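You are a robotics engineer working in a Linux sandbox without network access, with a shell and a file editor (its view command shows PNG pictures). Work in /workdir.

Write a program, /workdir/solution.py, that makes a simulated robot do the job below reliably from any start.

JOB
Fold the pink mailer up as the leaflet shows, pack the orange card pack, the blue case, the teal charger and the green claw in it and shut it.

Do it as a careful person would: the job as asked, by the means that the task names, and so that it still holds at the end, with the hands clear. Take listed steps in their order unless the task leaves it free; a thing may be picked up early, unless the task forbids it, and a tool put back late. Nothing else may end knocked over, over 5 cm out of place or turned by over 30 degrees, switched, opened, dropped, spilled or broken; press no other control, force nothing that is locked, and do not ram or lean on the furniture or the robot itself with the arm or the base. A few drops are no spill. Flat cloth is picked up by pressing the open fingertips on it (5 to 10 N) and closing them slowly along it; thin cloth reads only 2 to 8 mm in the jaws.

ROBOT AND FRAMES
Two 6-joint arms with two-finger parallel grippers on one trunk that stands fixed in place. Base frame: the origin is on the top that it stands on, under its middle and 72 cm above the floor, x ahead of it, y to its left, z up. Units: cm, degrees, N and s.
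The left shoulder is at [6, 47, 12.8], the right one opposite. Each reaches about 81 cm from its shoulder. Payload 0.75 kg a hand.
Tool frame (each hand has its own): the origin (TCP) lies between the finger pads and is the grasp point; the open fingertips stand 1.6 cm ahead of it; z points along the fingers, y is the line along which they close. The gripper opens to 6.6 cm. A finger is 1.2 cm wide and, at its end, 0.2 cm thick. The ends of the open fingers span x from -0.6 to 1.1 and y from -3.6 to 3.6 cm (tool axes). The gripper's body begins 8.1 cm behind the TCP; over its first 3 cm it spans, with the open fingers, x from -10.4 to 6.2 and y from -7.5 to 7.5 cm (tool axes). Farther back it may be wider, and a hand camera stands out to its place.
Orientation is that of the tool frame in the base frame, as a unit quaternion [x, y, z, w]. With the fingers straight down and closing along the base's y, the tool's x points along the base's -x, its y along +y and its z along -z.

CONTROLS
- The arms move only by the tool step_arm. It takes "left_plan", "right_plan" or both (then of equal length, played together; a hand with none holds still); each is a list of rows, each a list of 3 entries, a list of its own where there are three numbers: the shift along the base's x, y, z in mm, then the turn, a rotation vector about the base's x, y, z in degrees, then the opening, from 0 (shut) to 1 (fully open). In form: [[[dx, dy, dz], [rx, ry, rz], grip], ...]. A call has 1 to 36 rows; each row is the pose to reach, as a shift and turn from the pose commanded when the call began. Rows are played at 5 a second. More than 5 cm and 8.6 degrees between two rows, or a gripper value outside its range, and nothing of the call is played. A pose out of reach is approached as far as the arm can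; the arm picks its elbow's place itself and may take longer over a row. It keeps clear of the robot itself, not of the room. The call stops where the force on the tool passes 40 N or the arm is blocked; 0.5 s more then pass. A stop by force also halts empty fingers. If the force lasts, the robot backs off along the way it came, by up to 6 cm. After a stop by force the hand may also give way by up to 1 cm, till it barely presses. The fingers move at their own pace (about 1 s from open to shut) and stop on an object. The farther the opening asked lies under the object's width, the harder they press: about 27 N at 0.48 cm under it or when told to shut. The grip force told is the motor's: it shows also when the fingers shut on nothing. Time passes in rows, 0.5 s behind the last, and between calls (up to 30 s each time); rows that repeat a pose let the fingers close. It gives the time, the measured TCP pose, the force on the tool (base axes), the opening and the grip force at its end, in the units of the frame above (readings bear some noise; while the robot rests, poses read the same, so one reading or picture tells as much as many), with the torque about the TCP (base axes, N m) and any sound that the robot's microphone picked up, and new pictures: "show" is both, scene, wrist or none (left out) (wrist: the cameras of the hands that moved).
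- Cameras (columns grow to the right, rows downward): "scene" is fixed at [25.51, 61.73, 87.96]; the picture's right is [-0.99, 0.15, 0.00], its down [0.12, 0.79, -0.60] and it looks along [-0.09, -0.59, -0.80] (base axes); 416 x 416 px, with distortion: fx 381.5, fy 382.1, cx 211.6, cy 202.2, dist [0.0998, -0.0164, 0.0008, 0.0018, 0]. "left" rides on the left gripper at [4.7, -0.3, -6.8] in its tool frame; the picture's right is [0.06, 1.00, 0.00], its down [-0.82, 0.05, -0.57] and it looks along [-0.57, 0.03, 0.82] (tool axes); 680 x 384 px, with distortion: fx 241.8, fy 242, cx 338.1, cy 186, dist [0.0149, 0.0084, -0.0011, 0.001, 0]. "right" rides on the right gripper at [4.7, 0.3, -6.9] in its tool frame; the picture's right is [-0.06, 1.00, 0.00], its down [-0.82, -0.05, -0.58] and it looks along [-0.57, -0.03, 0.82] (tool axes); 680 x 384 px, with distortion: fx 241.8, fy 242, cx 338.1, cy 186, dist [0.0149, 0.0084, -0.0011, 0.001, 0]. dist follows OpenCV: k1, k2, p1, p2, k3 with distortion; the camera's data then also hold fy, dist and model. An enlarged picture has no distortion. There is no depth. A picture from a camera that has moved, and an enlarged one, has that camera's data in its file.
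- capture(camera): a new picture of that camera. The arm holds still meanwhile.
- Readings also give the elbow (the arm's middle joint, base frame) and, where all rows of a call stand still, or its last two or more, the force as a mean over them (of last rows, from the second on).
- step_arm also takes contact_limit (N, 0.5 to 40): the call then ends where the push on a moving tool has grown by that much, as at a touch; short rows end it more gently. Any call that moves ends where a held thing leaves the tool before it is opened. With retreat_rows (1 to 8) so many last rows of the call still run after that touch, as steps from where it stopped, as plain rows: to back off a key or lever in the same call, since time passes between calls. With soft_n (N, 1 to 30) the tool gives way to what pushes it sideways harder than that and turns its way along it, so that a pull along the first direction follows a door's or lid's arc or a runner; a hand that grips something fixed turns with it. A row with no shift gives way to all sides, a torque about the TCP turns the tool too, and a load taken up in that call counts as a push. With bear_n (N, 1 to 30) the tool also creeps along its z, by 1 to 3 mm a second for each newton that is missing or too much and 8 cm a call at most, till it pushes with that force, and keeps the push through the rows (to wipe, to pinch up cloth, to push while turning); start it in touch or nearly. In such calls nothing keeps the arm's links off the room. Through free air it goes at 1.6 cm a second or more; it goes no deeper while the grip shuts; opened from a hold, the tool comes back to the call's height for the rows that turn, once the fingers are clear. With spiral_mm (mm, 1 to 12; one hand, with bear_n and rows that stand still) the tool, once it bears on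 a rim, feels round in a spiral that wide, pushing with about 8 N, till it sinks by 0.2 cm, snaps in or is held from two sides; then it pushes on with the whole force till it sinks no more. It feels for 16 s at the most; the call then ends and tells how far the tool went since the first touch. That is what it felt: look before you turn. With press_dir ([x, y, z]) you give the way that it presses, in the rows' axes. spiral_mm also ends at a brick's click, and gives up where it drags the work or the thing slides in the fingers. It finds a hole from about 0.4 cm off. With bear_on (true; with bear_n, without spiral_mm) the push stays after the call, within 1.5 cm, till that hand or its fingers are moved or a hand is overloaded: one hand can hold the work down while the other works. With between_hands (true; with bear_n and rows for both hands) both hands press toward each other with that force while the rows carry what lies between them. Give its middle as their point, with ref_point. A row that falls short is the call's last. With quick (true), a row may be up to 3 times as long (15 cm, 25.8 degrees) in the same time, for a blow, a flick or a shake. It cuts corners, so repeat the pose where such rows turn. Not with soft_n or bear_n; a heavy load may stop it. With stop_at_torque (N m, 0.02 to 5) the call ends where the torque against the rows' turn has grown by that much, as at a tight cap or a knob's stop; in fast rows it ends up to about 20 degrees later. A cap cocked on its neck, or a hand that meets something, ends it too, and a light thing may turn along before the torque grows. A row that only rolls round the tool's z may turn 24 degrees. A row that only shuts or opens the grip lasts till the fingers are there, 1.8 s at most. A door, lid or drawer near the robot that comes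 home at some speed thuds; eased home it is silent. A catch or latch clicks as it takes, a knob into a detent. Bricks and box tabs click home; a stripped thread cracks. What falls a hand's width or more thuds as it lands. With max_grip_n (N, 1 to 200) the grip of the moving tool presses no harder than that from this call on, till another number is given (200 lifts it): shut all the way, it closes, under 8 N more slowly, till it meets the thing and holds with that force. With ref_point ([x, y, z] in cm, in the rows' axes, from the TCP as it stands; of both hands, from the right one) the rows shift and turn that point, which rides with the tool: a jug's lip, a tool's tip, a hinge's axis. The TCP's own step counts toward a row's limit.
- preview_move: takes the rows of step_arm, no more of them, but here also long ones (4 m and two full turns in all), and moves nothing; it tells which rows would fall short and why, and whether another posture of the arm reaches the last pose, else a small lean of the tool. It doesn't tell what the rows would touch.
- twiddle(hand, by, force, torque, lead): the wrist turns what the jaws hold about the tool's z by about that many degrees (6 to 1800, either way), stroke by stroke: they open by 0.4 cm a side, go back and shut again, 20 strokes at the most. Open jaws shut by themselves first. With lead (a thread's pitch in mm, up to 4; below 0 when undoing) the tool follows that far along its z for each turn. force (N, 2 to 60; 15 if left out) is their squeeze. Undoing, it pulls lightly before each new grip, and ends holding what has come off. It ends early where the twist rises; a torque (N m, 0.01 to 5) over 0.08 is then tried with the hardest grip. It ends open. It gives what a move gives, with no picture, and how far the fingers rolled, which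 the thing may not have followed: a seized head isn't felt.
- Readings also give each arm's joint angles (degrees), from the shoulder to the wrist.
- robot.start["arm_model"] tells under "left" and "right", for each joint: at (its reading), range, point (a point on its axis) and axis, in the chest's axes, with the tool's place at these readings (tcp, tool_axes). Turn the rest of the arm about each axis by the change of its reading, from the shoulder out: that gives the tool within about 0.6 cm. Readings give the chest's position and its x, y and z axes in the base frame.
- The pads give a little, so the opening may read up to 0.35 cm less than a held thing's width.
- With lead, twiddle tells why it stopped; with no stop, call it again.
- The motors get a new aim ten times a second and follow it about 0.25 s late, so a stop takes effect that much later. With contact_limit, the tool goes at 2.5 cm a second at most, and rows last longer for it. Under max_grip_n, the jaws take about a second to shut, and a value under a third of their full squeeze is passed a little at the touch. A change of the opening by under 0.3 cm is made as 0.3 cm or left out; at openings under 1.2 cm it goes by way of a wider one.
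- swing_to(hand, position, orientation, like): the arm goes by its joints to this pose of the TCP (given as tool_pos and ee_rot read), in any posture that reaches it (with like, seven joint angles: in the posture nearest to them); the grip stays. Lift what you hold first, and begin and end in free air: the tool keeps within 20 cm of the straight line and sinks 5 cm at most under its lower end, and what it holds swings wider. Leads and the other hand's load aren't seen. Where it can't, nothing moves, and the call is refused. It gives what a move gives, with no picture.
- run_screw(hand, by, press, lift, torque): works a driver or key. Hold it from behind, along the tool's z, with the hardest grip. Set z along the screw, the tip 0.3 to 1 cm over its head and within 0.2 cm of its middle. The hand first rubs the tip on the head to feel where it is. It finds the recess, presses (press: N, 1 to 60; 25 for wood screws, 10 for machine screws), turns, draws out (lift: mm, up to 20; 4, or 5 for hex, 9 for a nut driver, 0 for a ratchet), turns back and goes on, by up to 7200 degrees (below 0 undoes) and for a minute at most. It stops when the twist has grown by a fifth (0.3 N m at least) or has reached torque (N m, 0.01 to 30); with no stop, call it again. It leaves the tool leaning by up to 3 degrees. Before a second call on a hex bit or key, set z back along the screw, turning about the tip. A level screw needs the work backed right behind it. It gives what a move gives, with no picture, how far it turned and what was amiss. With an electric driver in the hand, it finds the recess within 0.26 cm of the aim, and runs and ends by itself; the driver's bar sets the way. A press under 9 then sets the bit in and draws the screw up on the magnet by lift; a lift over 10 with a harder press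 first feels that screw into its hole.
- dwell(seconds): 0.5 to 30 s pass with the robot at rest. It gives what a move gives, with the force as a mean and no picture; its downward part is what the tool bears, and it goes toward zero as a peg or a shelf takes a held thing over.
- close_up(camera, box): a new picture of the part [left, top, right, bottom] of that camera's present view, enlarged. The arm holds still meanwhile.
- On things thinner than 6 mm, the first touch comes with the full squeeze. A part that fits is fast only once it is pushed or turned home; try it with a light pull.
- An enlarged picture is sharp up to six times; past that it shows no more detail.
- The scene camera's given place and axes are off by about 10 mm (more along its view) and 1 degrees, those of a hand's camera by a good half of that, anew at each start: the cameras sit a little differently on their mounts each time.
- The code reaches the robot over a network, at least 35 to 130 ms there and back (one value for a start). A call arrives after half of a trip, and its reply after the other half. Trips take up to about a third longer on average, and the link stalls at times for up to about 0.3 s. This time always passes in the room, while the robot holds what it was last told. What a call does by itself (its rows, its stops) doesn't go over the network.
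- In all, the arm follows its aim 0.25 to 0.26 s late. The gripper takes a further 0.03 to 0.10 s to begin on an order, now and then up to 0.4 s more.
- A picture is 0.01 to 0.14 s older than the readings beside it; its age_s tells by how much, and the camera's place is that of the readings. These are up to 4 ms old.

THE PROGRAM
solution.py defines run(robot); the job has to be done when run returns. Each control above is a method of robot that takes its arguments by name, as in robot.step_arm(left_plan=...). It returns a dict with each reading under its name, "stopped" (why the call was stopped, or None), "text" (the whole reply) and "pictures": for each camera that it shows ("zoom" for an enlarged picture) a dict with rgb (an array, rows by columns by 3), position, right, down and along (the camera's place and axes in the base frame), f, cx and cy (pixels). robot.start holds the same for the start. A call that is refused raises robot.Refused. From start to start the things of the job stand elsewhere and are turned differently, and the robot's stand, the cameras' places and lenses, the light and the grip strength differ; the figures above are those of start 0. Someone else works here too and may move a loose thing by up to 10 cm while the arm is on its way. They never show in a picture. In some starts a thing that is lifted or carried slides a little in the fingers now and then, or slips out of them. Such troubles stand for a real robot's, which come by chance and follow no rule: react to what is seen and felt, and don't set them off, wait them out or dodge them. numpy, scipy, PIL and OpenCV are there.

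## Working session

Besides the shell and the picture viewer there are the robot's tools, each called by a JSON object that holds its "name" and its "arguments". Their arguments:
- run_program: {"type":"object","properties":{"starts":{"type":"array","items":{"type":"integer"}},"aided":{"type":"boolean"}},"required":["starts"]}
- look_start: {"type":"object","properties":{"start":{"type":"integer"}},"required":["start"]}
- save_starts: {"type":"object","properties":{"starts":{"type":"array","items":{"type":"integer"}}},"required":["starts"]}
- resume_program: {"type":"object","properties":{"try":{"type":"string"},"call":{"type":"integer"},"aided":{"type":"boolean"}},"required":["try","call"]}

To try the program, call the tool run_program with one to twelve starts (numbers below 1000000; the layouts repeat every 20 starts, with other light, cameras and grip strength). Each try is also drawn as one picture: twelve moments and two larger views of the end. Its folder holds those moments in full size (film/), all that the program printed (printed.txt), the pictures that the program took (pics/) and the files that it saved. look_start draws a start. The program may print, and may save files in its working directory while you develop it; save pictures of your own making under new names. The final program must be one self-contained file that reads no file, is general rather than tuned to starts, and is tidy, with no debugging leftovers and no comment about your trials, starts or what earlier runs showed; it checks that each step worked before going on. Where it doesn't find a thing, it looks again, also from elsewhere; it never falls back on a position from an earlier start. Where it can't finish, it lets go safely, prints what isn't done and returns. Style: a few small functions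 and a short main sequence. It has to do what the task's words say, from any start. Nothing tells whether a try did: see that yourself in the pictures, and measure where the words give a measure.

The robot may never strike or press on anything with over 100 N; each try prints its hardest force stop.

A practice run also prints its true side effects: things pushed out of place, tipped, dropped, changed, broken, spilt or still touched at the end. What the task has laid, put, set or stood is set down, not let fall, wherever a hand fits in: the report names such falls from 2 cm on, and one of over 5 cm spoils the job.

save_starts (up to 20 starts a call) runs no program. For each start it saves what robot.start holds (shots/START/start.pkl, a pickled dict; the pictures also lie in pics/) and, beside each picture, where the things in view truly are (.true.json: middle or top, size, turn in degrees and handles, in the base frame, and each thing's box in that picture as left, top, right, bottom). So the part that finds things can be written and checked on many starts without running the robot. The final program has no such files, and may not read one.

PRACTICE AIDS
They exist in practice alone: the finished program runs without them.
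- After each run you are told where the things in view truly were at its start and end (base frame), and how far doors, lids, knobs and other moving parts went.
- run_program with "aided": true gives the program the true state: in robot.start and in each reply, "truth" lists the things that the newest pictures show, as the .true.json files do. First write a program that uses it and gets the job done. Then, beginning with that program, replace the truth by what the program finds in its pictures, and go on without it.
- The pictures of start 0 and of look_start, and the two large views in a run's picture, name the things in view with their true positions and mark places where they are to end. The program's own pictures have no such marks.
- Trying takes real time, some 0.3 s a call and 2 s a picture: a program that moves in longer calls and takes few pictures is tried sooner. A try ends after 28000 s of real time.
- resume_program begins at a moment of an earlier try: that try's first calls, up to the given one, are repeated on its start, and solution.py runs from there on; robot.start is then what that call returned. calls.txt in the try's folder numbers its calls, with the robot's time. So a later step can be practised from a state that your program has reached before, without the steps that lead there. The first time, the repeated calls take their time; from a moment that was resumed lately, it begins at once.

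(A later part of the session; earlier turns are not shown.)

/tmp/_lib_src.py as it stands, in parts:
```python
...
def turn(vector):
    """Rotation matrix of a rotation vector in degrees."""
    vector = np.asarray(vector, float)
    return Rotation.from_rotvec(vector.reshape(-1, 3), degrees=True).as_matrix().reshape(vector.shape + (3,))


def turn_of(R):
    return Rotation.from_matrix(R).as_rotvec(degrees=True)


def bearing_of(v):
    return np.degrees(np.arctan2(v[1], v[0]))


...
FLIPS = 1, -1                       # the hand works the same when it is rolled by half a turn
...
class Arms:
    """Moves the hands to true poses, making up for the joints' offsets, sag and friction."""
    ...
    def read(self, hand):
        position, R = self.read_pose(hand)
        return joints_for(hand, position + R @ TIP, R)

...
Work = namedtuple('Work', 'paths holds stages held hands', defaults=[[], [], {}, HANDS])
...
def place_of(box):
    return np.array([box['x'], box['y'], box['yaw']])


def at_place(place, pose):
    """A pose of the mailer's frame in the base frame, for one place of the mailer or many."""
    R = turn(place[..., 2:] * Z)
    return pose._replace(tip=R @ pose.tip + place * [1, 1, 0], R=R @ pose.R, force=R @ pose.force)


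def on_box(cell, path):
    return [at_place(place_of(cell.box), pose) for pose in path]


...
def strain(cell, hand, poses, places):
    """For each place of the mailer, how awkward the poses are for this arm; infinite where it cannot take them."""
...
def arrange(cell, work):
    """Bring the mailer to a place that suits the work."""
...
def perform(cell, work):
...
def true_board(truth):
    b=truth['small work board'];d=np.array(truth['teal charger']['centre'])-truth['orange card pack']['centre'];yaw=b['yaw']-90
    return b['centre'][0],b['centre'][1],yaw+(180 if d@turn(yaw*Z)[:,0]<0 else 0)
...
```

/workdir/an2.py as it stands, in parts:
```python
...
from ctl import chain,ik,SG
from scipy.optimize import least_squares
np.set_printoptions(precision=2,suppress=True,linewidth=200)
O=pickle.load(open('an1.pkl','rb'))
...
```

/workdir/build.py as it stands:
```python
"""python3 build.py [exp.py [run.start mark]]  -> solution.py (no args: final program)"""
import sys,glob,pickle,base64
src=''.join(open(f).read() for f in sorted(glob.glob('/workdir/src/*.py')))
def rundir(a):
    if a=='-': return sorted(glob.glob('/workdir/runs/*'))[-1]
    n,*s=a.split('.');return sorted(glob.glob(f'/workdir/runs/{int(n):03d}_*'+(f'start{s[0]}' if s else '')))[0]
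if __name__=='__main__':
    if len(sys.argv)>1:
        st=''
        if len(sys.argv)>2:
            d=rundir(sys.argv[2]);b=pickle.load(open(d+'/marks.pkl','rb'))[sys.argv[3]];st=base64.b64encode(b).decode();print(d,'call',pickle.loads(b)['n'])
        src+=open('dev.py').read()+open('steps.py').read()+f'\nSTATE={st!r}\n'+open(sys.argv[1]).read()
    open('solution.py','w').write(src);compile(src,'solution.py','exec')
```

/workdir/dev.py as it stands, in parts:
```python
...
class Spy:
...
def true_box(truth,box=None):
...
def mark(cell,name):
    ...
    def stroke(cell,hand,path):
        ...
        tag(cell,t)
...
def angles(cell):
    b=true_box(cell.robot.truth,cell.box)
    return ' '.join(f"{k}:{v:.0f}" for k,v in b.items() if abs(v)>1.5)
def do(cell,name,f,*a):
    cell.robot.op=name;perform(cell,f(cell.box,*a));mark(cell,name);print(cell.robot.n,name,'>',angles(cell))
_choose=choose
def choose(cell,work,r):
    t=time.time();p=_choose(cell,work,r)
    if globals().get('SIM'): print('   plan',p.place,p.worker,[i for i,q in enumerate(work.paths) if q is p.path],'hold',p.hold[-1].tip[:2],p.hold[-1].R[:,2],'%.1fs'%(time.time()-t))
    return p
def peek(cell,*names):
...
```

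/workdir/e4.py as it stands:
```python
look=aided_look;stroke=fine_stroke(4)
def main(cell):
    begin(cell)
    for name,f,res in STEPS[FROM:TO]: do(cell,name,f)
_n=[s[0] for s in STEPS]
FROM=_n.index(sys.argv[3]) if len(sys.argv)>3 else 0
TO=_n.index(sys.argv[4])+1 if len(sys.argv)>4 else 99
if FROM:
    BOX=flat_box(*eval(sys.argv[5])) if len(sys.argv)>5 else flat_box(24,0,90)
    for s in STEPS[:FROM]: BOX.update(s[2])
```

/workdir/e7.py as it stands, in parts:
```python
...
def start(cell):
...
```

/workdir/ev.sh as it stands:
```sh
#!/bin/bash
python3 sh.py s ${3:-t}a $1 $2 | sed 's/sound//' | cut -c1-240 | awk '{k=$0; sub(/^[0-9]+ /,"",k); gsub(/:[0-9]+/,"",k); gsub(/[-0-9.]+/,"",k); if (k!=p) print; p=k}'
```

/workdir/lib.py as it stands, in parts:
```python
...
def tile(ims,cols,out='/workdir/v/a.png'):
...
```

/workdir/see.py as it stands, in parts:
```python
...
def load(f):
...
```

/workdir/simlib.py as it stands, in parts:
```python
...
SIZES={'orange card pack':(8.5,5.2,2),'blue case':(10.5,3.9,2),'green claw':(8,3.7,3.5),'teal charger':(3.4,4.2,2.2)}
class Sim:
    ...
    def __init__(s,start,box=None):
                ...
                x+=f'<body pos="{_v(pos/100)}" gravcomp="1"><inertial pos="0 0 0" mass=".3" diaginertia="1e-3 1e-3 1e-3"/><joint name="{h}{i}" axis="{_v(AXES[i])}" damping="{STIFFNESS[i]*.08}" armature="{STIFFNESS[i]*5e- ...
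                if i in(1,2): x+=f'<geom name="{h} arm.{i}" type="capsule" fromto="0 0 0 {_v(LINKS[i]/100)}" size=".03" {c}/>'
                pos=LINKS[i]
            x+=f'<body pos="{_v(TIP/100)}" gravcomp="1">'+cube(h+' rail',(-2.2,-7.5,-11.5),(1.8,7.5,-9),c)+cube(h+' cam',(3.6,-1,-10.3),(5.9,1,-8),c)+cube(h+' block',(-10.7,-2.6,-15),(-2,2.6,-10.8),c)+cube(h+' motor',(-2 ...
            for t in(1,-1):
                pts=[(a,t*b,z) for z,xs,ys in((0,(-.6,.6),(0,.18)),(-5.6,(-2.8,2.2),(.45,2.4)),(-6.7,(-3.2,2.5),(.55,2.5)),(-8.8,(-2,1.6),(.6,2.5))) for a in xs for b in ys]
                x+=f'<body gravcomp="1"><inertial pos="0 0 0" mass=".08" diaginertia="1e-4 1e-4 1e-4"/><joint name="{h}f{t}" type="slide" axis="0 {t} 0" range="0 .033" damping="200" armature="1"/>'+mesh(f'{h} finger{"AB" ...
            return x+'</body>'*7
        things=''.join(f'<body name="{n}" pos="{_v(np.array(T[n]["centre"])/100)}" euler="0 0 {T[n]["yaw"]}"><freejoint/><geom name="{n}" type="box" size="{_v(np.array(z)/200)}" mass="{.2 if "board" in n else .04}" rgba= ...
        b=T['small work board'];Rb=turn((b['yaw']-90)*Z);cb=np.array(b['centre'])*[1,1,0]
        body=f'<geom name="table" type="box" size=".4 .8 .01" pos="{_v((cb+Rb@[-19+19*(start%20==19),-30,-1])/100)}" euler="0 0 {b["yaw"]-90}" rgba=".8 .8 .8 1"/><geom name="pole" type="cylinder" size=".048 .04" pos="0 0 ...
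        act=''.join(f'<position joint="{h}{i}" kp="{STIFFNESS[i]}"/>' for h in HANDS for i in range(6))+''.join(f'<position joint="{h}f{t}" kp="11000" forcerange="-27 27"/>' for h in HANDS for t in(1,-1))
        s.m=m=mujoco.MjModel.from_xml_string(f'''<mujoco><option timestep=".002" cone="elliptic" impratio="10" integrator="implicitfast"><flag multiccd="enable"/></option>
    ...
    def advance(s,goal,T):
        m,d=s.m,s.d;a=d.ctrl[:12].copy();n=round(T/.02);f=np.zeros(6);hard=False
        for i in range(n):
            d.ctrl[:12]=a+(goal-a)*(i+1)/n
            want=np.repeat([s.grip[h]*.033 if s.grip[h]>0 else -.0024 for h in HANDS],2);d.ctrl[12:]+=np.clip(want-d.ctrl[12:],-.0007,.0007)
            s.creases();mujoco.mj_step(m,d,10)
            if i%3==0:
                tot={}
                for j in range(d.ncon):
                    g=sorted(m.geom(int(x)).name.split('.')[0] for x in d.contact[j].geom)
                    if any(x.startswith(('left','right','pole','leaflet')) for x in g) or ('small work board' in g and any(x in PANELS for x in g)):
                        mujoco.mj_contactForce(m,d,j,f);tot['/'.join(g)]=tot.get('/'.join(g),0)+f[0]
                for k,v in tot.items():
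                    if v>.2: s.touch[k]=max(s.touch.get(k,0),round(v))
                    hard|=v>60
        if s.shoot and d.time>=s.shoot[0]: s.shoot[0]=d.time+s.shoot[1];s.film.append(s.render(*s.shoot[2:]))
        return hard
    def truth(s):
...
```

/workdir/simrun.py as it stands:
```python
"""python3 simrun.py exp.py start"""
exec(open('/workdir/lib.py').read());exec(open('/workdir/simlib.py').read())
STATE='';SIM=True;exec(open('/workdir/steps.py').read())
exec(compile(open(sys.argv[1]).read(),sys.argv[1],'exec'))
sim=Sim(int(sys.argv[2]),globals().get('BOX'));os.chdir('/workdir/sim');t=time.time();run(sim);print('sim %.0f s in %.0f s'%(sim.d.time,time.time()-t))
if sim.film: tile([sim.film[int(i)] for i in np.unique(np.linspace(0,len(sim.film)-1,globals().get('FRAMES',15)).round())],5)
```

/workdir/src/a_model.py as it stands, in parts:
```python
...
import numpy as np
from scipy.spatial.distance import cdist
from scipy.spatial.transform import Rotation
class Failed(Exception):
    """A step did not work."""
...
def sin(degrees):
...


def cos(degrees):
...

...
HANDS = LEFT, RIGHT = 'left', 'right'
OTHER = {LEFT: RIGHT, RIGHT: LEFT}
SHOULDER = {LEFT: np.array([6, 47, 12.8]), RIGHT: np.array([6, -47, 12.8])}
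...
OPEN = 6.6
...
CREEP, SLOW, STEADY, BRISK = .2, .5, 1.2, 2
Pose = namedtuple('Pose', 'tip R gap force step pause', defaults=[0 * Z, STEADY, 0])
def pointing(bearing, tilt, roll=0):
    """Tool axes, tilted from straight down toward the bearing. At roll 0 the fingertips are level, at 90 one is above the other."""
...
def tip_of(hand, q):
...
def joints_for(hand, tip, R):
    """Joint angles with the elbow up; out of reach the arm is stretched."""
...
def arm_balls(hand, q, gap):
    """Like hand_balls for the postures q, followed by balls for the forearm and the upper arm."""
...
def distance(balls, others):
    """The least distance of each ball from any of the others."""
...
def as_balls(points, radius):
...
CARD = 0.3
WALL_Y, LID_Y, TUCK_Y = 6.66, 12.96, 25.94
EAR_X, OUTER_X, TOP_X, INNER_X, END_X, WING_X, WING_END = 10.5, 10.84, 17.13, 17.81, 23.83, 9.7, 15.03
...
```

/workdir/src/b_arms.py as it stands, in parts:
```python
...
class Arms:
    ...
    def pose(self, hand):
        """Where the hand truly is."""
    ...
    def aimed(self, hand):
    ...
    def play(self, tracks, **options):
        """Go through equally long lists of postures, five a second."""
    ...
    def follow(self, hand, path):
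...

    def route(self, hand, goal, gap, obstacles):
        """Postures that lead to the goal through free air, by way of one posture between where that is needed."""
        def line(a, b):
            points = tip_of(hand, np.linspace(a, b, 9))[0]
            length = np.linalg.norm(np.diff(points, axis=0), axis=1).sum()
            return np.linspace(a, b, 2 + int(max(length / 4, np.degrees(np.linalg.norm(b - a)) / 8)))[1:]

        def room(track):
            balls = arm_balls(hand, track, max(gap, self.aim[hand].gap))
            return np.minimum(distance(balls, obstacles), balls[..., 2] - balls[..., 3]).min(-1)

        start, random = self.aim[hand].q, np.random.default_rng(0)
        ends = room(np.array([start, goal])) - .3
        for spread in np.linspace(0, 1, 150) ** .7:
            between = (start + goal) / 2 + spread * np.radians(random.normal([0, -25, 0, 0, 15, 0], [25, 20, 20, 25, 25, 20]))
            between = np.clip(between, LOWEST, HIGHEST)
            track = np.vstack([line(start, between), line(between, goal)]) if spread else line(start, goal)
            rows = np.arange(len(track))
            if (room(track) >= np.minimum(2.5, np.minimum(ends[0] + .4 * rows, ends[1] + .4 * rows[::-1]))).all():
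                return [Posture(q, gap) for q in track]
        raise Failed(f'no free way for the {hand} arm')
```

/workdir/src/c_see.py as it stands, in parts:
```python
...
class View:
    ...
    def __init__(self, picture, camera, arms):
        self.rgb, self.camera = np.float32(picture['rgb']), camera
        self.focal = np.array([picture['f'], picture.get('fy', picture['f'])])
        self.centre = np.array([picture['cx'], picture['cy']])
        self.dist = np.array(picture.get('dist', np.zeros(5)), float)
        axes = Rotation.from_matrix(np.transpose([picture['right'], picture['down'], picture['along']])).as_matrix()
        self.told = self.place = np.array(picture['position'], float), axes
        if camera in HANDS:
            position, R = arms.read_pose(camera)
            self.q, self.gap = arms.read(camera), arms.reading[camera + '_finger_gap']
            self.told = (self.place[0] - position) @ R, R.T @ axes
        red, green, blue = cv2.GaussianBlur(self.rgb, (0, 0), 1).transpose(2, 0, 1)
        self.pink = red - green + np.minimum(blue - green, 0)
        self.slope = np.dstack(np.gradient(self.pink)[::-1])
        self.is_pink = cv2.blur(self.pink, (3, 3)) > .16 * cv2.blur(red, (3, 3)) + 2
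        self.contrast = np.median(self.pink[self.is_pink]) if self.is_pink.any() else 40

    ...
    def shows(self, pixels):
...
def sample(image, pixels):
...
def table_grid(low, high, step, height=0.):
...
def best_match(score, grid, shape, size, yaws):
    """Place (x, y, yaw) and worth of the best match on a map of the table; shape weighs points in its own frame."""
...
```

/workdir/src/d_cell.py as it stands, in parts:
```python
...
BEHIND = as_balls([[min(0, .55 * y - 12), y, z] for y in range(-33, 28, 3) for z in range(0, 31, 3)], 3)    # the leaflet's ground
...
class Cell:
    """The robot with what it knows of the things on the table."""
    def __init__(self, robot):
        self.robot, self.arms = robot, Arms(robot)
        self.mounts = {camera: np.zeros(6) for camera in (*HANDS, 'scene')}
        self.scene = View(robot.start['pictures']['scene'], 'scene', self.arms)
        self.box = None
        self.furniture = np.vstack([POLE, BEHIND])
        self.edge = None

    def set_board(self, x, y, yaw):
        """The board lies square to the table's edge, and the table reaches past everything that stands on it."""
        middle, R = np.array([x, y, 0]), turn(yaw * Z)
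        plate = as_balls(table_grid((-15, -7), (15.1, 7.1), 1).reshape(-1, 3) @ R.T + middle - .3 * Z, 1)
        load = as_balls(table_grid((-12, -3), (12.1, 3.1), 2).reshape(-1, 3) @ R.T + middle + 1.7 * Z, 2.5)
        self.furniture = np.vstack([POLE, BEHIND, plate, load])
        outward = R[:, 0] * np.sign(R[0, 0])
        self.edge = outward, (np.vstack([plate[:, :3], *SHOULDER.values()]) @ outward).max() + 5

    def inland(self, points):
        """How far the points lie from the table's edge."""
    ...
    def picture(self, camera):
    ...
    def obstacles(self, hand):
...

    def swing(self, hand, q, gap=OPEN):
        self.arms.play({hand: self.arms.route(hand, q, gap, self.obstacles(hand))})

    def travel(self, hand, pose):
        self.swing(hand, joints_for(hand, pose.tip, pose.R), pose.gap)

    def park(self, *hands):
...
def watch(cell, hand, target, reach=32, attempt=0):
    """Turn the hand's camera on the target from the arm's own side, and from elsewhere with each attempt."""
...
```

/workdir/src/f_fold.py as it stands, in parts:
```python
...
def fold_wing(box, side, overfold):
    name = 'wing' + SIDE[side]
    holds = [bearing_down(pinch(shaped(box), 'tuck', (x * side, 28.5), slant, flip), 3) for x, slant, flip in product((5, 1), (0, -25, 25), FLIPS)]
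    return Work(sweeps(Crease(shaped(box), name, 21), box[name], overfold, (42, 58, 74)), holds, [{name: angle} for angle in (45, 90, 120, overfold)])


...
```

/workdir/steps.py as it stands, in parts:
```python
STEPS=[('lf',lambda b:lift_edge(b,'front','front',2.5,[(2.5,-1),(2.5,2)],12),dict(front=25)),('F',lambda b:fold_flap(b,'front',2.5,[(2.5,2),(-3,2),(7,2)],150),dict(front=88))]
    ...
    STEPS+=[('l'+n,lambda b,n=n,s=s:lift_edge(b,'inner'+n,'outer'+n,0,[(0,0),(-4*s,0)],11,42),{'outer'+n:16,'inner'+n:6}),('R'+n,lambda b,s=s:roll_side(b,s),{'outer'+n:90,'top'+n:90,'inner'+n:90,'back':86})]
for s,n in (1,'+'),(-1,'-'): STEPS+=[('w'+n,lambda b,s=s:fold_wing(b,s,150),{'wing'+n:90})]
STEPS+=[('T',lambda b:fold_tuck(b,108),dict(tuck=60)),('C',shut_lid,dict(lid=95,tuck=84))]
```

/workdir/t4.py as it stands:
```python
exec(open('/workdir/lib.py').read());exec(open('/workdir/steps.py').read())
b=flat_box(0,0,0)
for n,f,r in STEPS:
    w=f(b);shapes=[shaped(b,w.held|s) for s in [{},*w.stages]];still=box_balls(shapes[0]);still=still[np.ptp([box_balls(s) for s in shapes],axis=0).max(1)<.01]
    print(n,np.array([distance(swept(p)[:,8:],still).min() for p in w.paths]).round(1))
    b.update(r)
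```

View /workdir/v/a.png

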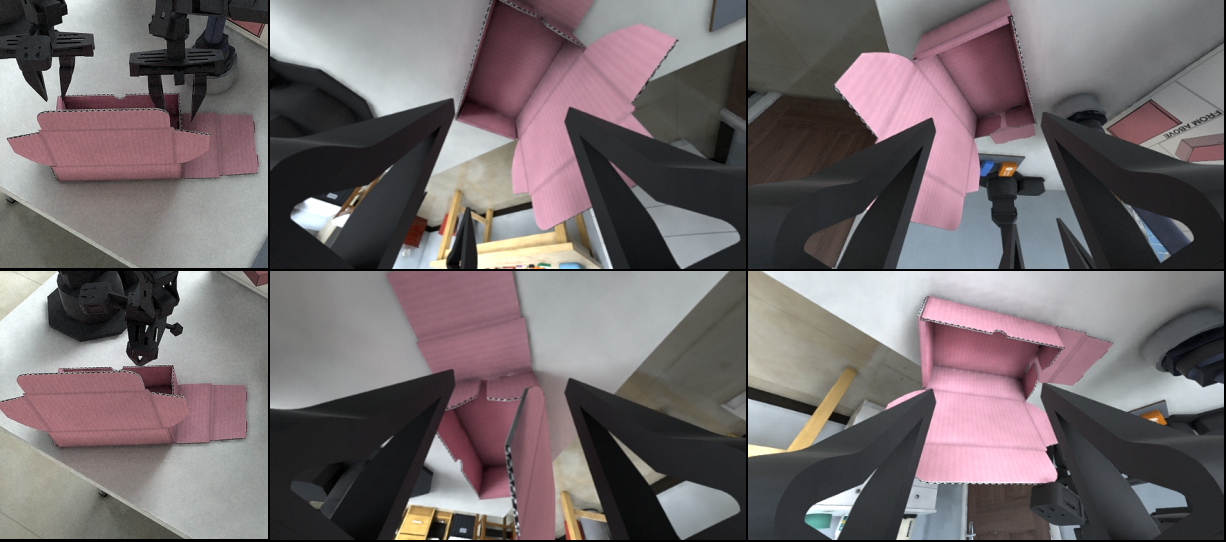

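```bash
cd /workdir; rm v/a.png; python3 - <<'E'
exec(open('/workdir/lib.py').read())
ims=[];rows=[]
for st in range(20):
    T={t['name']:t for c in('scene','left','right') for t in json.load(open(f'shots/{st}/pics/000_{c}.true.json'))['things']}
    try:
        x,y,yaw=true_board(T);R=turn(yaw*Z)
        rows.append(f'{st} '+' | '.join('%.1f %.1f %d'%(*((np.array(T[n]['centre'])-[x,y,0])@R)[:2],(T[n]['yaw']-yaw)%180) for n in('orange card pack','blue case','green claw','teal charger') if n in T))
    except KeyError as e: rows.append(f'{st} {e}')
    S=pickle.load(open(f'shots/{st}/start.pkl','rb'));A=Arms.__new__(Arms);A.reading=S
    for c in 'left','right':
        for t in json.load(open(f'shots/{st}/pics/000_{c}.true.json'))['things']:
            if t['name'] in('green claw','teal charger'):
                b=t[[k for k in t if 'box' in k][0]];l,u,r,d=b[c] if isinstance(b,dict) else b;im=cv2.imread(f'shots/{st}/pics/000_{c}.png');s=max(r-l,d-u)+10
                ims.append((s,t['name'],cv2.resize(cv2.getRectSubPix(im,(int(s),int(s)),((l+r)/2,(u+d)/2)),(200,200),interpolation=cv2.INTER_CUBIC)))
print('\n'.join(rows));print([T[n] for n in('green claw','teal charger')])
tile([i[2] for n in('green claw','teal charger') for i in sorted([k for k in ims if k[1]==n],key=lambda k:-k[0])[:6]],6)
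E
```

```text
Traceback (most recent call last):
  File "<stdin>", line 13, in <module>
IndexError: list index out of range
```

View /workdir/v/a.png

```text
The path /workdir/v/a.png does not exist. Please provide a valid path.
```

```bash
cd /workdir; python3 -c "
import json
for c in 'scene','left':
  j=json.load(open(f'shots/0/pics/000_{c}.true.json'));print(list(j));print([t for t in j['things'] if 'claw' in t['name'] or 'teal' in t['name']]);print(str({k:v for k,v in j.items() if k!='things'})[:300])"
```

```text
['time_s', 'things']
[{'name': 'teal charger', 'centre': [30.9, 32.7, 1.7], 'size': [3.4, 5.6, 2.2], 'yaw': 170.0, 'tilt': 0, 'foot_top_z': [0.6, 2.8], 'box': [160, 324, 177, 351]}, {'name': 'green claw', 'centre': [23.5, 32.0, 2.4], 'size': [8.0, 3.7, 3.5], 'yaw': 98.0, 'tilt': 0, 'foot_top_z': [0.6, 4.1], 'box': [189, 308, 213, 347]}]
{'time_s': 0.0}
['time_s', 'things']
[{'name': 'teal charger', 'centre': [30.9, 32.7, 1.7], 'size': [3.4, 5.6, 2.2], 'yaw': 170.0, 'tilt': 0, 'foot_top_z': [0.6, 2.8], 'box': [283, 18, 330, 58]}, {'name': 'green claw', 'centre': [23.5, 32.0, 2.4], 'size': [8.0, 3.7, 3.5], 'yaw': 98.0, 'tilt': 0, 'foot_top_z': [0.6, 4.1]}]
{'time_s': 0.0}
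```

```bash
cd /workdir; python3 - <<'E'
exec(open('/workdir/lib.py').read())
ims=[];rows=[]
for st in range(20):
    T={t['name']:t for c in('scene','left','right') for t in json.load(open(f'shots/{st}/pics/000_{c}.true.json'))['things']}
    try:
        x,y,yaw=true_board(T);R=turn(yaw*Z)
        rows.append(f'{st} '+' | '.join('%.1f %.1f %d'%(*((np.array(T[n]['centre'])-[x,y,0])@R)[:2],(T[n]['yaw']-yaw)%180) for n in('orange card pack','blue case','green claw','teal charger') if n in T))
    except KeyError as e: rows.append(f'{st} {e}')
    for c in 'left','right':
        for t in json.load(open(f'shots/{st}/pics/000_{c}.true.json'))['things']:
            if t['name'] in('green claw','teal charger') and 'box' in t:
                l,u,r,d=t['box'];im=cv2.imread(f'shots/{st}/pics/000_{c}.png');s=max(r-l,d-u)+16
                if min(l,u)>2 and d<380 and r<676: ims.append((s,t['name'],cv2.resize(cv2.getRectSubPix(im,(int(s),int(s)),((l+r)/2,(u+d)/2)),(200,200),interpolation=cv2.INTER_CUBIC)))
print('\n'.join(rows[::3]))
tile([i[2] for n in('green claw','teal charger') for i in sorted([k for k in ims if k[1]==n],key=lambda k:-k[0])[:6]],6)
E
```

```text
0 -11.5 0.0 94 | -2.9 0.4 84 | 4.5 -0.5 98 | 11.9 0.2 170
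3 -11.5 0.0 94 | -2.9 0.4 84 | 4.5 -0.5 98 | 11.9 0.2 170
6 -11.5 0.1 94 | -2.9 0.4 84 | 4.5 -0.5 98 | 11.8 0.2 170
9 -11.5 -0.1 94 | -2.9 0.4 84 | 4.5 -0.5 98 | 11.8 0.2 170
12 -11.5 0.0 94 | -2.8 0.4 84 | 4.6 -0.6 98 | 11.9 0.2 170
15 -11.5 0.0 94 | -2.9 0.4 84 | 4.5 -0.5 98 | 11.9 0.2 170
18 -11.5 0.1 94 | -2.9 0.4 84 | 4.5 -0.5 98 | 11.9 0.1 170
```

View /workdir/v/a.png

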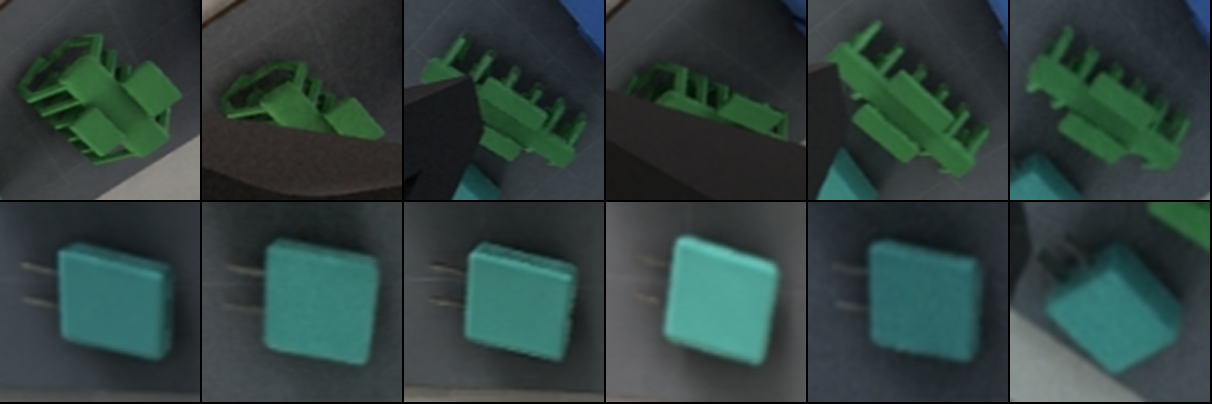

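```bash
cd /workdir; ls shots | wc -l; python3 - <<'E'
exec(open('/workdir/lib.py').read())
import os,collections
D=collections.defaultdict(list)
for st in os.listdir('shots'):
    for c in 'scene','left','right':
        im=cv2.imread(f'shots/{st}/pics/000_{c}.png');hsv=cv2.cvtColor(cv2.GaussianBlur(np.float32(im),(0,0),1),cv2.COLOR_BGR2HSV)
        for t in json.load(open(f'shots/{st}/pics/000_{c}.true.json'))['things']:
            h0={'green claw':120,'teal charger':172,'blue case':220,'orange card pack':28,'small work board':-1}.get(t['name'])
            if h0 and 'box' in t:
                l,u,r,d=t['box'];p=hsv[u:d,l:r].reshape(-1,3)
                if h0>0: p=p[(abs(p[:,0]-h0)<25)&(p[:,1]>.4)&(p[:,2]>40)]
                else: p=p[(p[:,2]>40)&(p[:,2]<np.percentile(p[:,2],60))]
                if len(p)>80: D[t['name']].append(np.median(p,0))
for k,v in D.items(): print(k,len(v),np.percentile(v,[0,5,50,95,100],axis=0).T)
E
```

```text
20Traceback (most recent call last):
  File "<stdin>", line 12, in <module>
    return _quantile_unchecked(
        a, q, axis, out, overwrite_input, method, keepdims, weights)
    return _ureduce(a,
                    func=_quantile_ureduce_func,
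    ...<5 lines>...
                    overwrite_input=overwrite_input,
                    method=method)
    r = func(a, **kwargs)
    result = _quantile(arr,
                       quantiles=q,
    ...<2 lines>...
                       out=out,
                       weights=wgt)
    slices_having_nans = np.isnan(arr[-1, ...])
                                  ~~~^^^^^^^^^
IndexError: index -1 is out of bounds for axis 0 with size 0
```

```bash
cd /workdir; python3 - <<'E' 2>&1 | tail -20
exec(open('/workdir/lib.py').read())
import os,collections
D=collections.defaultdict(list)
for st in os.listdir('shots'):
    for c in 'scene','left','right':
        im=cv2.imread(f'shots/{st}/pics/000_{c}.png');hsv=cv2.cvtColor(cv2.GaussianBlur(np.float32(im),(0,0),1),cv2.COLOR_BGR2HSV)
        for t in json.load(open(f'shots/{st}/pics/000_{c}.true.json'))['things']:
            h0={'green claw':120,'teal charger':172,'blue case':220,'orange card pack':28,'small work board':-1}.get(t['name'])
            if h0 and 'box' in t:
                l,u,r,d=np.maximum(0,t['box']);p=hsv[u:d,l:r].reshape(-1,3)
                if len(p)<80: continue
                if h0>0: p=p[(abs(p[:,0]-h0)<25)&(p[:,1]>.4)&(p[:,2]>40)]
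                else: p=p[(p[:,2]>40)&(p[:,2]<np.percentile(p[:,2],60))]
                if len(p)>80: D[t['name']].append(np.median(p,0))
for k,v in D.items(): print(k,len(v),*np.percentile(v,[0,5,50,95,100],axis=0).T)
E
```

```text
orange card pack 38 [24.57 25.79 28.03 29.58 30.01] [0.53 0.58 0.74 0.8  0.81] [ 48.61  66.53 125.46 150.41 168.32]
blue case 39 [216.37 216.42 217.74 218.59 219.79] [0.54 0.56 0.62 0.67 0.74] [ 44.39  70.4  109.63 139.97 150.19]
teal charger 43 [166.65 168.37 173.54 180.48 181.61] [0.48 0.5  0.53 0.57 0.63] [ 41.12  79.17 100.97 124.03 162.56]
green claw 40 [119.66 121.4  130.29 136.51 139.44] [0.45 0.47 0.5  0.54 0.54] [ 50.95  59.8   82.04  98.66 105.28]
small work board 50 [ 29.94  78.25 200.87 211.17 217.88] [0.03 0.07 0.11 0.22 0.25] [48.82 51.99 65.96 80.43 92.34]
```

```bash
cd /workdir; cat > src/g_pack.py <<'E'


# ---------------------------------------------------------------- the things

# Size, hue and its tolerance; then, in the mailer's frame: where it is set down, how far along x it is
# then pushed (fingers cannot go down close to a wall), and how high above its foot the fingertips are.
Thing = namedtuple('Thing', 'size hue spread spot push grip')
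THINGS = {'orange card pack': Thing((8.5, 5.2, 2), 28, 12, (-4.1, .3), -1.9, .45),
          'blue case': Thing((10.5, 3.9, 2), 218, 14, (4.7, .3), 1.95, .45),
          'teal charger': Thing((4, 3.4, 2.2), 174, 18, (-.2, .3), -1.5, .55),
          'green claw': Thing((8, 3.7, 3.5), 130, 23, (2.35, .3), 0, 2)}
BOARD = .6


def coloured(view, name):
    hue, saturation, value = view.hsv
    return (abs(hue - THINGS[name].hue) < THINGS[name].spread) & (saturation > .36) & (value > 24)


def spot_board(views):
    """The place of the dark board that the things lie on, or None."""
    def shape(points):
        beyond = np.maximum(abs(points[..., 0]) - 16, abs(points[..., 1]) - 8)
        return np.select([beyond < -2, beyond < 0, beyond < 1.5], [.3, 1, -1.3])

    grid, maps = table_grid((-15, -60), (70, 60), .5, BOARD), []
    for view in views:
        pixels, value = view.pixels(grid), view.hsv[2]
        white = np.percentile(sample(value, pixels)[view.shows(pixels)], 85) if view.shows(pixels).any() else 1
        thing = np.any([coloured(view, name) for name in THINGS], 0)
        score = np.select([thing, view.is_pink | (value > .62 * white), value > .22 * white], [2, -1, 1])
        maps.append(sample(score, pixels))
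    place, worth = best_match(np.sum(maps, 0) / (np.count_nonzero(maps, 0) + .3), grid, shape, 20, range(0, 180, 2))
    return place if worth > .5 else None


def spot_thing(cell, views, name):
    """The rough place of a thing on the table, or None."""
    grid = table_grid((-10, -60), (70, 60), .5, 2)
    votes = sum(cv2.blur(sample(coloured(view, name), view.pixels(grid)), (7, 7)) for view in views)
    votes = (votes - cv2.blur(votes, (31, 31))) * (cell.inland(grid) > 1) * (distance(as_balls(grid.reshape(-1, 3), 0), BEHIND) > 0).reshape(votes.shape)
    best = (votes / (1 + np.linalg.norm(grid - cell.board * [1, 1, 0], axis=-1) / 40)).argmax()
    return grid.reshape(-1, 3)[best] if votes.flat[best] > .4 else None


def fit_thing(view, name, near, foot):
    """The place (x, y, yaw) at which a block of the thing's size, its foot at this height, fills the thing's outline; or None."""
    def errors(place):
        return (view.pixels(corners @ turn(place[2] * Z).T + [*place[:2], foot]) @ directions).max(0) - extent

    corners = np.array(list(product((-.5, .5), (-.5, .5), (0, 1)))) * THINGS[name].size
    directions = np.array([cos(np.arange(0, 360, 10)), sin(np.arange(0, 360, 10))])
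    mask = cv2.morphologyEx(np.uint8(coloured(view, name)), cv2.MORPH_OPEN, np.ones((3, 3)))
    scale = view.focal[0] / max((near - view.place[0]) @ view.place[1][:, 2], 1)
    pixels = np.argwhere(mask)[:, ::-1]
    pixels = pixels[np.linalg.norm(pixels - view.pixels(near), axis=1) < 10 * scale]
    if len(pixels) < 4 * scale ** 2:
        return None
    extent = (pixels @ directions).max(0)
    fits = [least_squares(errors, [*near[:2], yaw], loss='soft_l1', f_scale=.2 * scale, x_scale=[1, 1, 15]) for yaw in range(10, 180, 45)]
    return min(fits, key=lambda fit: fit.cost).x


def ground(cell, place):
    """The height of what a thing at this place lies on."""
    def within(middle, half):
        return (abs(((place - middle) @ turn(middle[2] * Z))[:2]) < half).all()

    return BOARD if within(cell.board, (16, 8)) else CARD if within(place_of(cell.box), (OUTER_X, WALL_Y)) else 0


def see_thing(cell, view, name):
    near = spot_thing(cell, [view], name)
    return None if near is None else fit_thing(view, name, near, ground(cell, near))


def find_thing(cell, name):
    """Look for a thing on the board, then around the mailer, from several sides."""
    for attempt, place in product(range(3), (cell.board, place_of(cell.box))):
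        target = place * [1, 1, 0]
        hand = min(HANDS, key=lambda hand: np.linalg.norm(target - SHOULDER[hand]))
        cell.park(OTHER[hand])
        watch(cell, hand, target, attempt=attempt)
        if (found := see_thing(cell, cell.picture(hand), name)) is not None:
            return found
    raise Failed(f'the {name} is nowhere to be seen')


def setting_down(name, R):
    """Set the thing down in the mailer and push it aside with the shut fingers."""
    (_, width, height), _, _, spot, push, grip = THINGS[name]
    tip, held, loose = np.array([*spot, CARD + grip]), width - 1.5, width + .8
    path = [Pose(tip + 9 * Z, R, held), Pose(tip + 2 * Z, R, held), Pose(tip, R, held, step=SLOW), Pose(tip, R, held, -2 * Z)]
    path += [Pose(tip, R, loose)] * 4 + [Pose(tip + (height + .8) * Z, R, loose, step=SLOW)]
    if push:
        tip = np.array([spot[0] - np.sign(push) * (width / 2 + .65), spot[1], CARD + height - 1.2])
        back, ahead = tip - .6 * np.sign(push) * X, tip + push * X
        path += [Pose(back + 2.4 * Z, R, 0)] * 2 + [Pose(point, R, 0, step=.35) for point in (back, ahead, ahead, tip)]
    return path + [Pose(tip + 9 * Z, R, path[-1].gap)]


def picking_up(cell, hand, name, place, R):
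    """The easier of two paths that pick a thing up so that it can be set down with the tool axes R, and its strain."""
    width, tip = THINGS[name].size[1], (ground(cell, place) + THINGS[name].grip) * Z
    wide, held = min(OPEN, width + 2.2), width - 1.5
    path = [Pose(tip + 9 * Z, R, OPEN), Pose(tip + 3 * Z, R, wide), Pose(tip, R, wide, step=SLOW), Pose(tip, R, wide)]
    path += [Pose(tip, R, held)] * 4 + [Pose(tip + 3 * Z, R, held, step=SLOW)]
    places = place + [[0, 0, 90], [0, 0, -90]]
    costs = strain(cell, hand, path, places)
    return [at_place(places[costs.argmin()], pose) for pose in path], costs.min()


def pick_up(cell, hand, name, place, R):
    """Hover over the thing until it is seen where it was expected, then take it."""
    for _ in range(4):
        path, cost = picking_up(cell, hand, name, place, R)
        if cost == np.inf:
            break
        cell.travel(hand, path[0])
        before, place = place, see_thing(cell, cell.picture(hand), name)
        if place is None:
            break
        if np.linalg.norm((place - before)[:2]) < 1.5 and abs(sin(place[2] - before[2])) < .2:
            cell.arms.follow(hand, [at_place(place * [1, 1, 0] + ((place[2] - before[2] + 90) % 180 - 90) * Z, at_place(before * [-1, -1, 0], pose)) for pose in path])
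            if cell.arms.pose(hand).gap > path[-1].gap + .4:
                return
            break
    raise Failed(f'the {name} could not be picked up')


def pack(cell, name):
    place = find_thing(cell, name)
    tools = [pointing(bearing, tilt) for bearing in (-90, 90) for tilt in (0, 10, -10, 20, -20)]
    costs = {hand: np.array([picking_up(cell, hand, name, place, R)[1] + 3 * (1 + R[2, 2]) for R in tools]) for hand in HANDS}
    hand = min(HANDS, key=lambda hand: costs[hand].min())
    if costs[hand].min() == np.inf:
        raise Failed(f'the {name} is out of reach')
    plan = arrange(cell, Work([setting_down(name, R) for R, cost in zip(tools, costs[hand]) if cost < costs[hand].min() + .4], hands=[hand]))
    cell.park(OTHER[hand])
    pick_up(cell, hand, name, place, plan.path[0].R)
    path, lifted = on_box(cell, plan.path), cell.arms.aimed(hand)
    cell.arms.follow(hand, [lifted._replace(tip=lifted.tip + 4 * Z)])
    cell.travel(hand, path[0], load=True)
    stroke(cell, hand, path[1:])
    look(cell)
E
python3 - <<'E'
p='src/a_model.py';s=open(p).read()
s=s.replace("from scipy.spatial.distance","from scipy.optimize import least_squares\nfrom scipy.spatial.distance")
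open(p,'w').write(s)
p='src/c_see.py';s=open(p).read()
s=s.replace("""        red, green, blue = cv2.GaussianBlur(self.rgb, (0, 0), 1).transpose(2, 0, 1)
""","""        smooth = cv2.GaussianBlur(self.rgb, (0, 0), 1)
        red, green, blue = cv2.split(smooth)
        self.hsv = cv2.split(cv2.cvtColor(smooth, cv2.COLOR_RGB2HSV))
""")
open(p,'w').write(s)
p='src/d_cell.py';s=open(p).read()
s=s.replace("        self.edge = None\n","        self.board = self.edge = None\n").replace("""        middle, R = np.array([x, y, 0]), turn(yaw * Z)
""","""        self.board, middle, R = np.array([x, y, yaw]), np.array([x, y, 0]), turn(yaw * Z)
""")
s=s.replace("""    def swing(self, hand, q, gap=OPEN):
        self.arms.play({hand: self.arms.route(hand, q, gap, self.obstacles(hand))})

    def travel(self, hand, pose):
        self.swing(hand, joints_for(hand, pose.tip, pose.R), pose.gap)""","""    def swing(self, hand, q, gap=OPEN, load=False):
        self.arms.play({hand: self.arms.route(hand, q, gap, self.obstacles(hand), load)})

    def travel(self, hand, pose, load=False):
        self.swing(hand, joints_for(hand, pose.tip, pose.R), pose.gap, load)""")
open(p,'w').write(s)
p='src/b_arms.py';s=open(p).read()
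s=s.replace("def route(self, hand, goal, gap, obstacles):","def route(self, hand, goal, gap, obstacles, load):")
s=s.replace("""            balls = arm_balls(hand, track, max(gap, self.aim[hand].gap))
""","""            balls = arm_balls(hand, track, max(gap, self.aim[hand].gap))
            if load:
                tip, R = tip_of(hand, track)
                balls = np.hstack([balls] + [as_balls(tip + x * R[..., 0], 2)[:, None] for x in (-4, 0, 4)])
""")
open(p,'w').write(s)
p='steps.py';s=open(p).read()
s=s.replace("for s,n in (1,'+'),(-1,'-'): STEPS+=[('w'+n","STEPS+=[('p'+n[0],n,{}) for n in THINGS]\nfor s,n in (1,'+'),(-1,'-'): STEPS+=[('w'+n")
open(p,'w').write(s)
p='dev.py';s=open(p).read()
s=s.replace("""    cell.robot.op=name;perform(cell,f(cell.box,*a));mark(cell,name);print(cell.robot.n,name,'>',angles(cell))""","""    cell.robot.op=name
    if not hasattr(cell,'board'): cell.set_board(*true_board(cell.robot.truth))
    pack(cell,f) if f in THINGS else perform(cell,f(cell.box,*a));mark(cell,name);print(cell.robot.n,name,'>',items(cell) if f in THINGS else angles(cell))
def items(cell):
    T=cell.robot.truth;b=true_box(T,cell.box);R=turn(b['yaw']*Z)
    return ' | '.join(n[0]+' %.1f %.1f %.1f %d t%d'%(*((np.array(T[n]['centre'])-[b['x'],b['y'],0])@R),(T[n]['yaw']-b['yaw'])%180,T[n]['tilt']) for n in THINGS)""")
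s=s.replace("""    return ' '.join(f"{k}:{v:.0f}" for k,v in b.items() if abs(v)>1.5)""","""    old=getattr(cell.robot,'old',{});cell.robot.old=b
    return ' '.join(f"{k}:{v:.0f}" for k,v in b.items() if abs(v-old.get(k,0))>1.5)""")
open(p,'w').write(s)
p='simrun.py';s=open(p).read()
s=s.replace("sim=Sim(","""def see_thing(cell,view,name): t=cell.robot.truth[name];return np.array([*t['centre'][:2],t['yaw']+90*(name[0]=='t')])
Cell.picture=lambda s,c:None
sim=Sim(""")
open(p,'w').write(s)
for p in 't1.py','t4.py':
    s=open(p).read().replace("in STEPS:","in [s for s in STEPS if s[2]]:");open(p,'w').write(s)
E
python3 simrun.py e4.py 10 po C "(26,-10,237)"
```

```text
choose:1399 < arrange:915 < pack:1304 < do:1392 < main:4 IndexError('list index out of range')
sim 6 s in 1 s
```

```bash
cd /workdir; python3 - <<'E'
p='src/g_pack.py';s=open(p).read()
a=s.index("    for _ in range(4):\n        path, cost = picking_up");b=s.index("    raise Failed(f'the {name} could not")
s=s[:a]+'''    for looks in range(5):
        path, cost = picking_up(cell, hand, name, place, R)
        now = cell.arms.aimed(hand)
        if cost == np.inf:
            break
        if looks and np.linalg.norm(path[0].tip - now.tip) < 1.5 and np.linalg.norm(turn_of(path[0].R @ now.R.T)) < 15:
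            stroke(cell, hand, path)
            if cell.arms.pose(hand).gap > path[-1].gap + .4:
                return
            break
        cell.travel(hand, path[0])
        if (place := see_thing(cell, cell.picture(hand), name)) is None:
            break
'''+s[b:]
open(p,'w').write(s)
p='dev.py';s=open(p).read()
s=s.replace("'hold',p.hold[-1].tip[:2],p.hold[-1].R[:,2],","'hold',p.hold and (p.hold[-1].tip[:2],p.hold[-1].R[:,2]),")
open(p,'w').write(s)
E
python3 simrun.py e4.py 10 po C "(26,-10,237)"
```

```text
   plan [  26.   -6. -123.] left [0] hold [] 0.3s
   plan [  26.11   -6.37 -123.03] left [0] hold [] 0.3s
25 po > o -5.6 0.6 1.3 84 t0 | b -27.6 -29.8 1.6 26 t0 | t -35.5 -17.3 1.7 112 t0 | g -30.8 -23.1 2.3 40 t0
   plan [  24.   -4. -123.] left [3] hold [] 0.4s
   plan [  24.06   -3.88 -122.83] left [3] hold [] 0.4s
47 pb > o -5.5 0.8 1.3 84 t0 | b 6.4 0.6 1.3 97 t0 | t -34.6 -14.1 1.7 112 t0 | g -30.0 -19.9 2.3 40 t0
   plan [  24.02   -4.02 -122.79] left [4] hold [] 0.5s
61 pt > o -5.7 0.8 1.3 83 t0 | b 6.4 0.6 1.3 97 t0 | t -1.3 0.5 1.4 171 t0 | g -30.0 -19.9 2.3 40 t0
   plan [  24.03   -4.02 -122.79] left [4] hold [] 0.4s
74 pg > o -5.7 0.8 1.3 83 t0 | b 6.7 0.8 1.3 98 t0 | t -1.3 0.6 1.4 173 t0 | g 2.4 0.3 3.0 89 t34
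   plan [ 20.    -4.   -62.79] right [0] hold (array([1.  , 8.57]), array([ 0.42, -0.08, -0.9 ])) 0.7s
   plan [ 20.11  -3.64 -63.09] right [0] hold (array([1.  , 8.57]), array([ 0.42, -0.08, -0.9 ])) 0.6s
<genexpr>:1388 < angles:1388 < do:1392 < main:4 < run:1358 AttributeError("'function' object has no attribute 'get'")
sim 270 s in 25 s
```

```bash
cd /workdir; python3 - <<'E'
p='src/g_pack.py';s=open(p).read()
s=s.replace("""        back, ahead = tip""","""        R = pointing(bearing_of(R[:, 1]) - 90, 0)
        back, ahead = tip""")
open(p,'w').write(s)
p='dev.py';s=open(p).read()
s=s.replace("old=getattr(cell.robot,'old',{})","old=vars(cell.robot).get('old',{})")
open(p,'w').write(s)
E
python3 simrun.py e4.py 10 po C "(26,-10,237)"; ./ev.sh 75 300 t | cut -c1-200 | sed 's/ fe+[89][0-9]//; s/ be+[89][0-9]//; s/ fe-[89][0-9]//; s/ be-[89][0-9]//; s/ [oti][+-]\(89\|90\|91\)//g'
```

```text
   plan [  22.   -2. -123.] left [0] hold [] 0.3s
   plan [  22.36   -2.41 -122.97] left [0] hold [] 0.2s
25 po > o -5.6 0.4 1.3 89 t0 | b -26.3 -24.5 1.6 26 t0 | t -34.2 -12.0 1.7 112 t0 | g -29.6 -17.8 2.3 40 t0
   plan [  22.35   -2.47 -122.95] left [1] hold [] 0.4s
39 pb > o -5.6 0.3 1.3 89 t0 | b 6.5 0.4 1.3 90 t0 | t -34.2 -12.0 1.7 112 t0 | g -29.6 -17.8 2.3 40 t0
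   plan [  22.34   -2.53 -122.94] left [2] hold [] 0.5s
53 pt > o -5.8 0.3 1.3 89 t0 | b 6.5 0.4 1.3 90 t0 | t -1.3 0.3 1.4 179 t0 | g -29.6 -17.8 2.3 40 t0
   plan [  22.34   -2.53 -122.94] left [4] hold [] 0.4s
66 pg > o -5.8 0.3 1.3 89 t0 | b 6.5 0.4 1.3 89 t0 | t -1.3 0.3 1.4 179 t0 | g 2.7 0.3 2.0 89 t0
   plan [ 20.    -4.   -62.94] right [0] hold (array([1.  , 8.56]), array([ 0.42, -0.08, -0.9 ])) 0.6s
   plan [ 20.05  -3.61 -63.27] right [0] hold (array([1.  , 8.56]), array([ 0.42, -0.08, -0.9 ])) 0.6s
play:341 < move:357 < follow:373 < stroke:1383 < perform:931 Failed('force')
sim 228 s in 19 s
75    fr88 ba85 M20.1 -3.6 -63
77    fr88 ba85 M20.1 -3.6 -63  LfA/tuck:27 LfB/tuck:27
79 w+ r   fr88 ba86 li-2 tu-2 w+10 M19.5 -3.5 -66  LfA/tuck:63 LfB/tuck:64 RfA/wing+:2
80 w+ r force  fr88 ba85 tu-3 w+52 M19.3 -3.1 -66  LfA/tuck:58 LfB/tuck:61 RfA/wing+:5
```

```bash
cd /workdir; python3 - <<'E'
p='src/f_fold.py';s=open(p).read()
s=s.replace("(x * side, 28.5), slant, flip), 3) for x, slant, flip in product((5, 1), (0, -25, 25), FLIPS)]","(7 * side, 28), slant * side, flip), 4) for slant, flip in product((0, 20, 40), FLIPS)]")
open(p,'w').write(s)
p='simlib.py';s=open(p).read()
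s=s.replace("hard|=v>60","hard|=v>85")
s=s.replace("""        things=''.join(""","""        if box.get('packed'):
            for n,x in zip(SIZES,(-5.9,6.6,2.4,-1.5)): T[n]=dict(centre=turn(box['yaw']*Z)@[x,.3,.3+SIZES[n][2]/2]+[box['x'],box['y'],0],yaw=box['yaw']+90*(n[0]!='t'))
        things=''.join(""")
open(p,'w').write(s)
p='e4.py';s=open(p).read()
s+="    BOX['packed']=FROM>_n.index('pg')\n"
open(p,'w').write(s)
E
cat > cl.sh <<'E'
#!/bin/bash
sed 's/ fe+[89][0-9]//; s/ be+[89][0-9]//; s/ fe-[89][0-9]//; s/ be-[89][0-9]//; s/ [oti][+-]\(89\|90\|91\)//g; s/ fr\(8[6-9]\|9[01]\)//' | cut -c1-${1:-220}
E
chmod +x cl.sh
python3 simrun.py e4.py 10 w+ C "(22,-4,297)"; ./ev.sh 0 300 t | ./cl.sh
```

```text
   plan [ 18. -12.  57.] left [4] hold (array([7.  , 8.43]), array([ 0.34, -0.08, -0.94])) 0.6s
   plan [ 17.81 -12.18  56.98] left [4] hold (array([7.  , 8.43]), array([ 0.34, -0.08, -0.94])) 0.6s
32 w+ > front:88 back:85 outer+:90 top+:90 inner+:90 front ear+:90 back ear+:90 wing+:86 outer-:90 top-:90 inner-:90 front ear-:90 back ear-:90 x:18 y:-12 yaw:56
   plan [ 26.     8.   116.28] right [5] hold (array([-7.  ,  8.47]), array([-0.34, -0.08, -0.94])) 0.6s
   plan [ 26.1    7.27 117.56] right [5] hold (array([-7.  ,  8.47]), array([-0.34, -0.08, -0.94])) 0.6s
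60 w- > wing-:86 x:26 y:8 yaw:118
   plan [ 26.15   7.66 118.33] left [2] hold [] 0.5s
77 T > back:88 lid:6 tuck:46 x:22 y:6
   plan [ 26.     4.   119.33] left [4] hold (array([0. , 7.4]), array([ 0.  , -0.74, -0.67])) 0.8s
   plan [ 25.45   4.07 119.38] left [4] hold (array([0. , 7.4]), array([ 0.  , -0.74, -0.67])) 0.8s
107 C > back:91 lid:90 tuck:89 wing+:88 wing-:88 x:26
sim 217 s in 28 s
3    ba85 M22.0 -4.0 -63
6    ba85 M22.0 -4.0 -63  front/RfA:30 front/RfB:30
9    ba85 M17.8 -12.2 57
13    ba85 M17.8 -12.2 57  RfA/tuck:27 RfB/tuck:27
15 w+ l   ba87 li-3 tu-2 w+12 M17.8 -12.4 56  RfA/tuck:29 RfB/tuck:30 LfB/wing+:2
16 w+ l   ba85 tu-2 w+69 M17.8 -12.5 55  RfA/tuck:29 RfB/tuck:31 LfB/wing+:3
17 w+ l   ba85 w+123 M17.8 -12.5 56  RfA/tuck:29 RfB/tuck:30 LfB/wing+:3
29 w+ l   ba85 w+86 M17.7 -12.5 56  RfA/tuck:27 RfB/tuck:27
30    ba85 w+86 M17.7 -12.5 56  RfA/tuck:27 RfB/tuck:27
31    ba85 w+86 M17.7 -12.5 56
35    ba85 w+86 M17.7 -12.5 56  front/RfA:27 front/RfB:27
38    ba85 w+86 M26.1 7.3 118
41    ba85 w+86 M26.1 7.3 118  LfA/tuck:27 LfB/tuck:27
43 w- r   ba87 li-3 tu-2 w+86 w-11 M26.2 7.5 119  LfA/tuck:30 LfB/tuck:29 RfA/wing-:2
44 w- r   ba85 tu-2 w+86 w-69 M26.2 7.6 119  LfA/tuck:31 LfB/tuck:29 RfA/wing-:3
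45 w- r   ba85 w+86 w-123 M26.2 7.6 119  LfA/tuck:30 LfB/tuck:29 RfA/wing-:3
46 w- r   ba85 li-2 w+86 w-132 M26.2 7.7 119  LfA/tuck:30 LfB/tuck:31 RfA/wing-:4
57 w- r   ba85 li-2 w+86 w-86 M26.1 7.7 118  LfA/tuck:29 LfB/tuck:29
58    ba85 w+86 w-86 M26.1 7.7 118  LfA/tuck:27 LfB/tuck:27
59    ba85 w+86 w-86 M26.1 7.7 118
62 T l   ba85 w+86 w-86 M26.1 7.7 118  LfA/tuck:27 LfB/tuck:27
63 T l   ba91 li11 tu26 w+86 w-86 M22.5 5.9 120  LfA/tuck:43 LfB/tuck:45
64 T l   ba91 li17 tu80 w+86 w-86 M21.1 5.2 128 tilt1  LfA/tuck:43 LfB/tuck:44
75 T l   ba88 li6 tu46 w+86 w-86 M21.9 5.7 119  LfA/tuck:18 LfB/tuck:19
76    ba88 li6 tu46 w+86 w-86 M21.9 5.7 119
81    ba88 li6 tu46 w+86 w-86 M21.9 5.7 119  front/LfA:27 front/LfB:27
84    ba87 li6 tu46 w+86 w-86 M25.4 4.1 119
90 C l   ba91 li29 tu95 w+86 w-86 M25.4 4.1 119  LfA/tuck:4
91 C l   ba91 li51 tu113 w+88 w-88 M25.2 3.9 119  LfA/tuck:4 back/RfA:5
92 C l   ba91 li67 tu110 w+88 w-88 M25.2 3.9 119  back/RfA:3 LfA/tuck:4 LfB/lid:1
93 C l   fr85 ba91 li85 tu93 w+88 w-88 M26.5 4.7 120  back/RfA:2 LfA/tuck:3 LfB/lid:4 front/LfA:14
94 C l   ba91 li91 tu89 w+88 w-88 M26.5 4.7 120  LfB/lid:5
105    ba91 li91 tu89 w+88 w-88 M26.5 4.8 120
```

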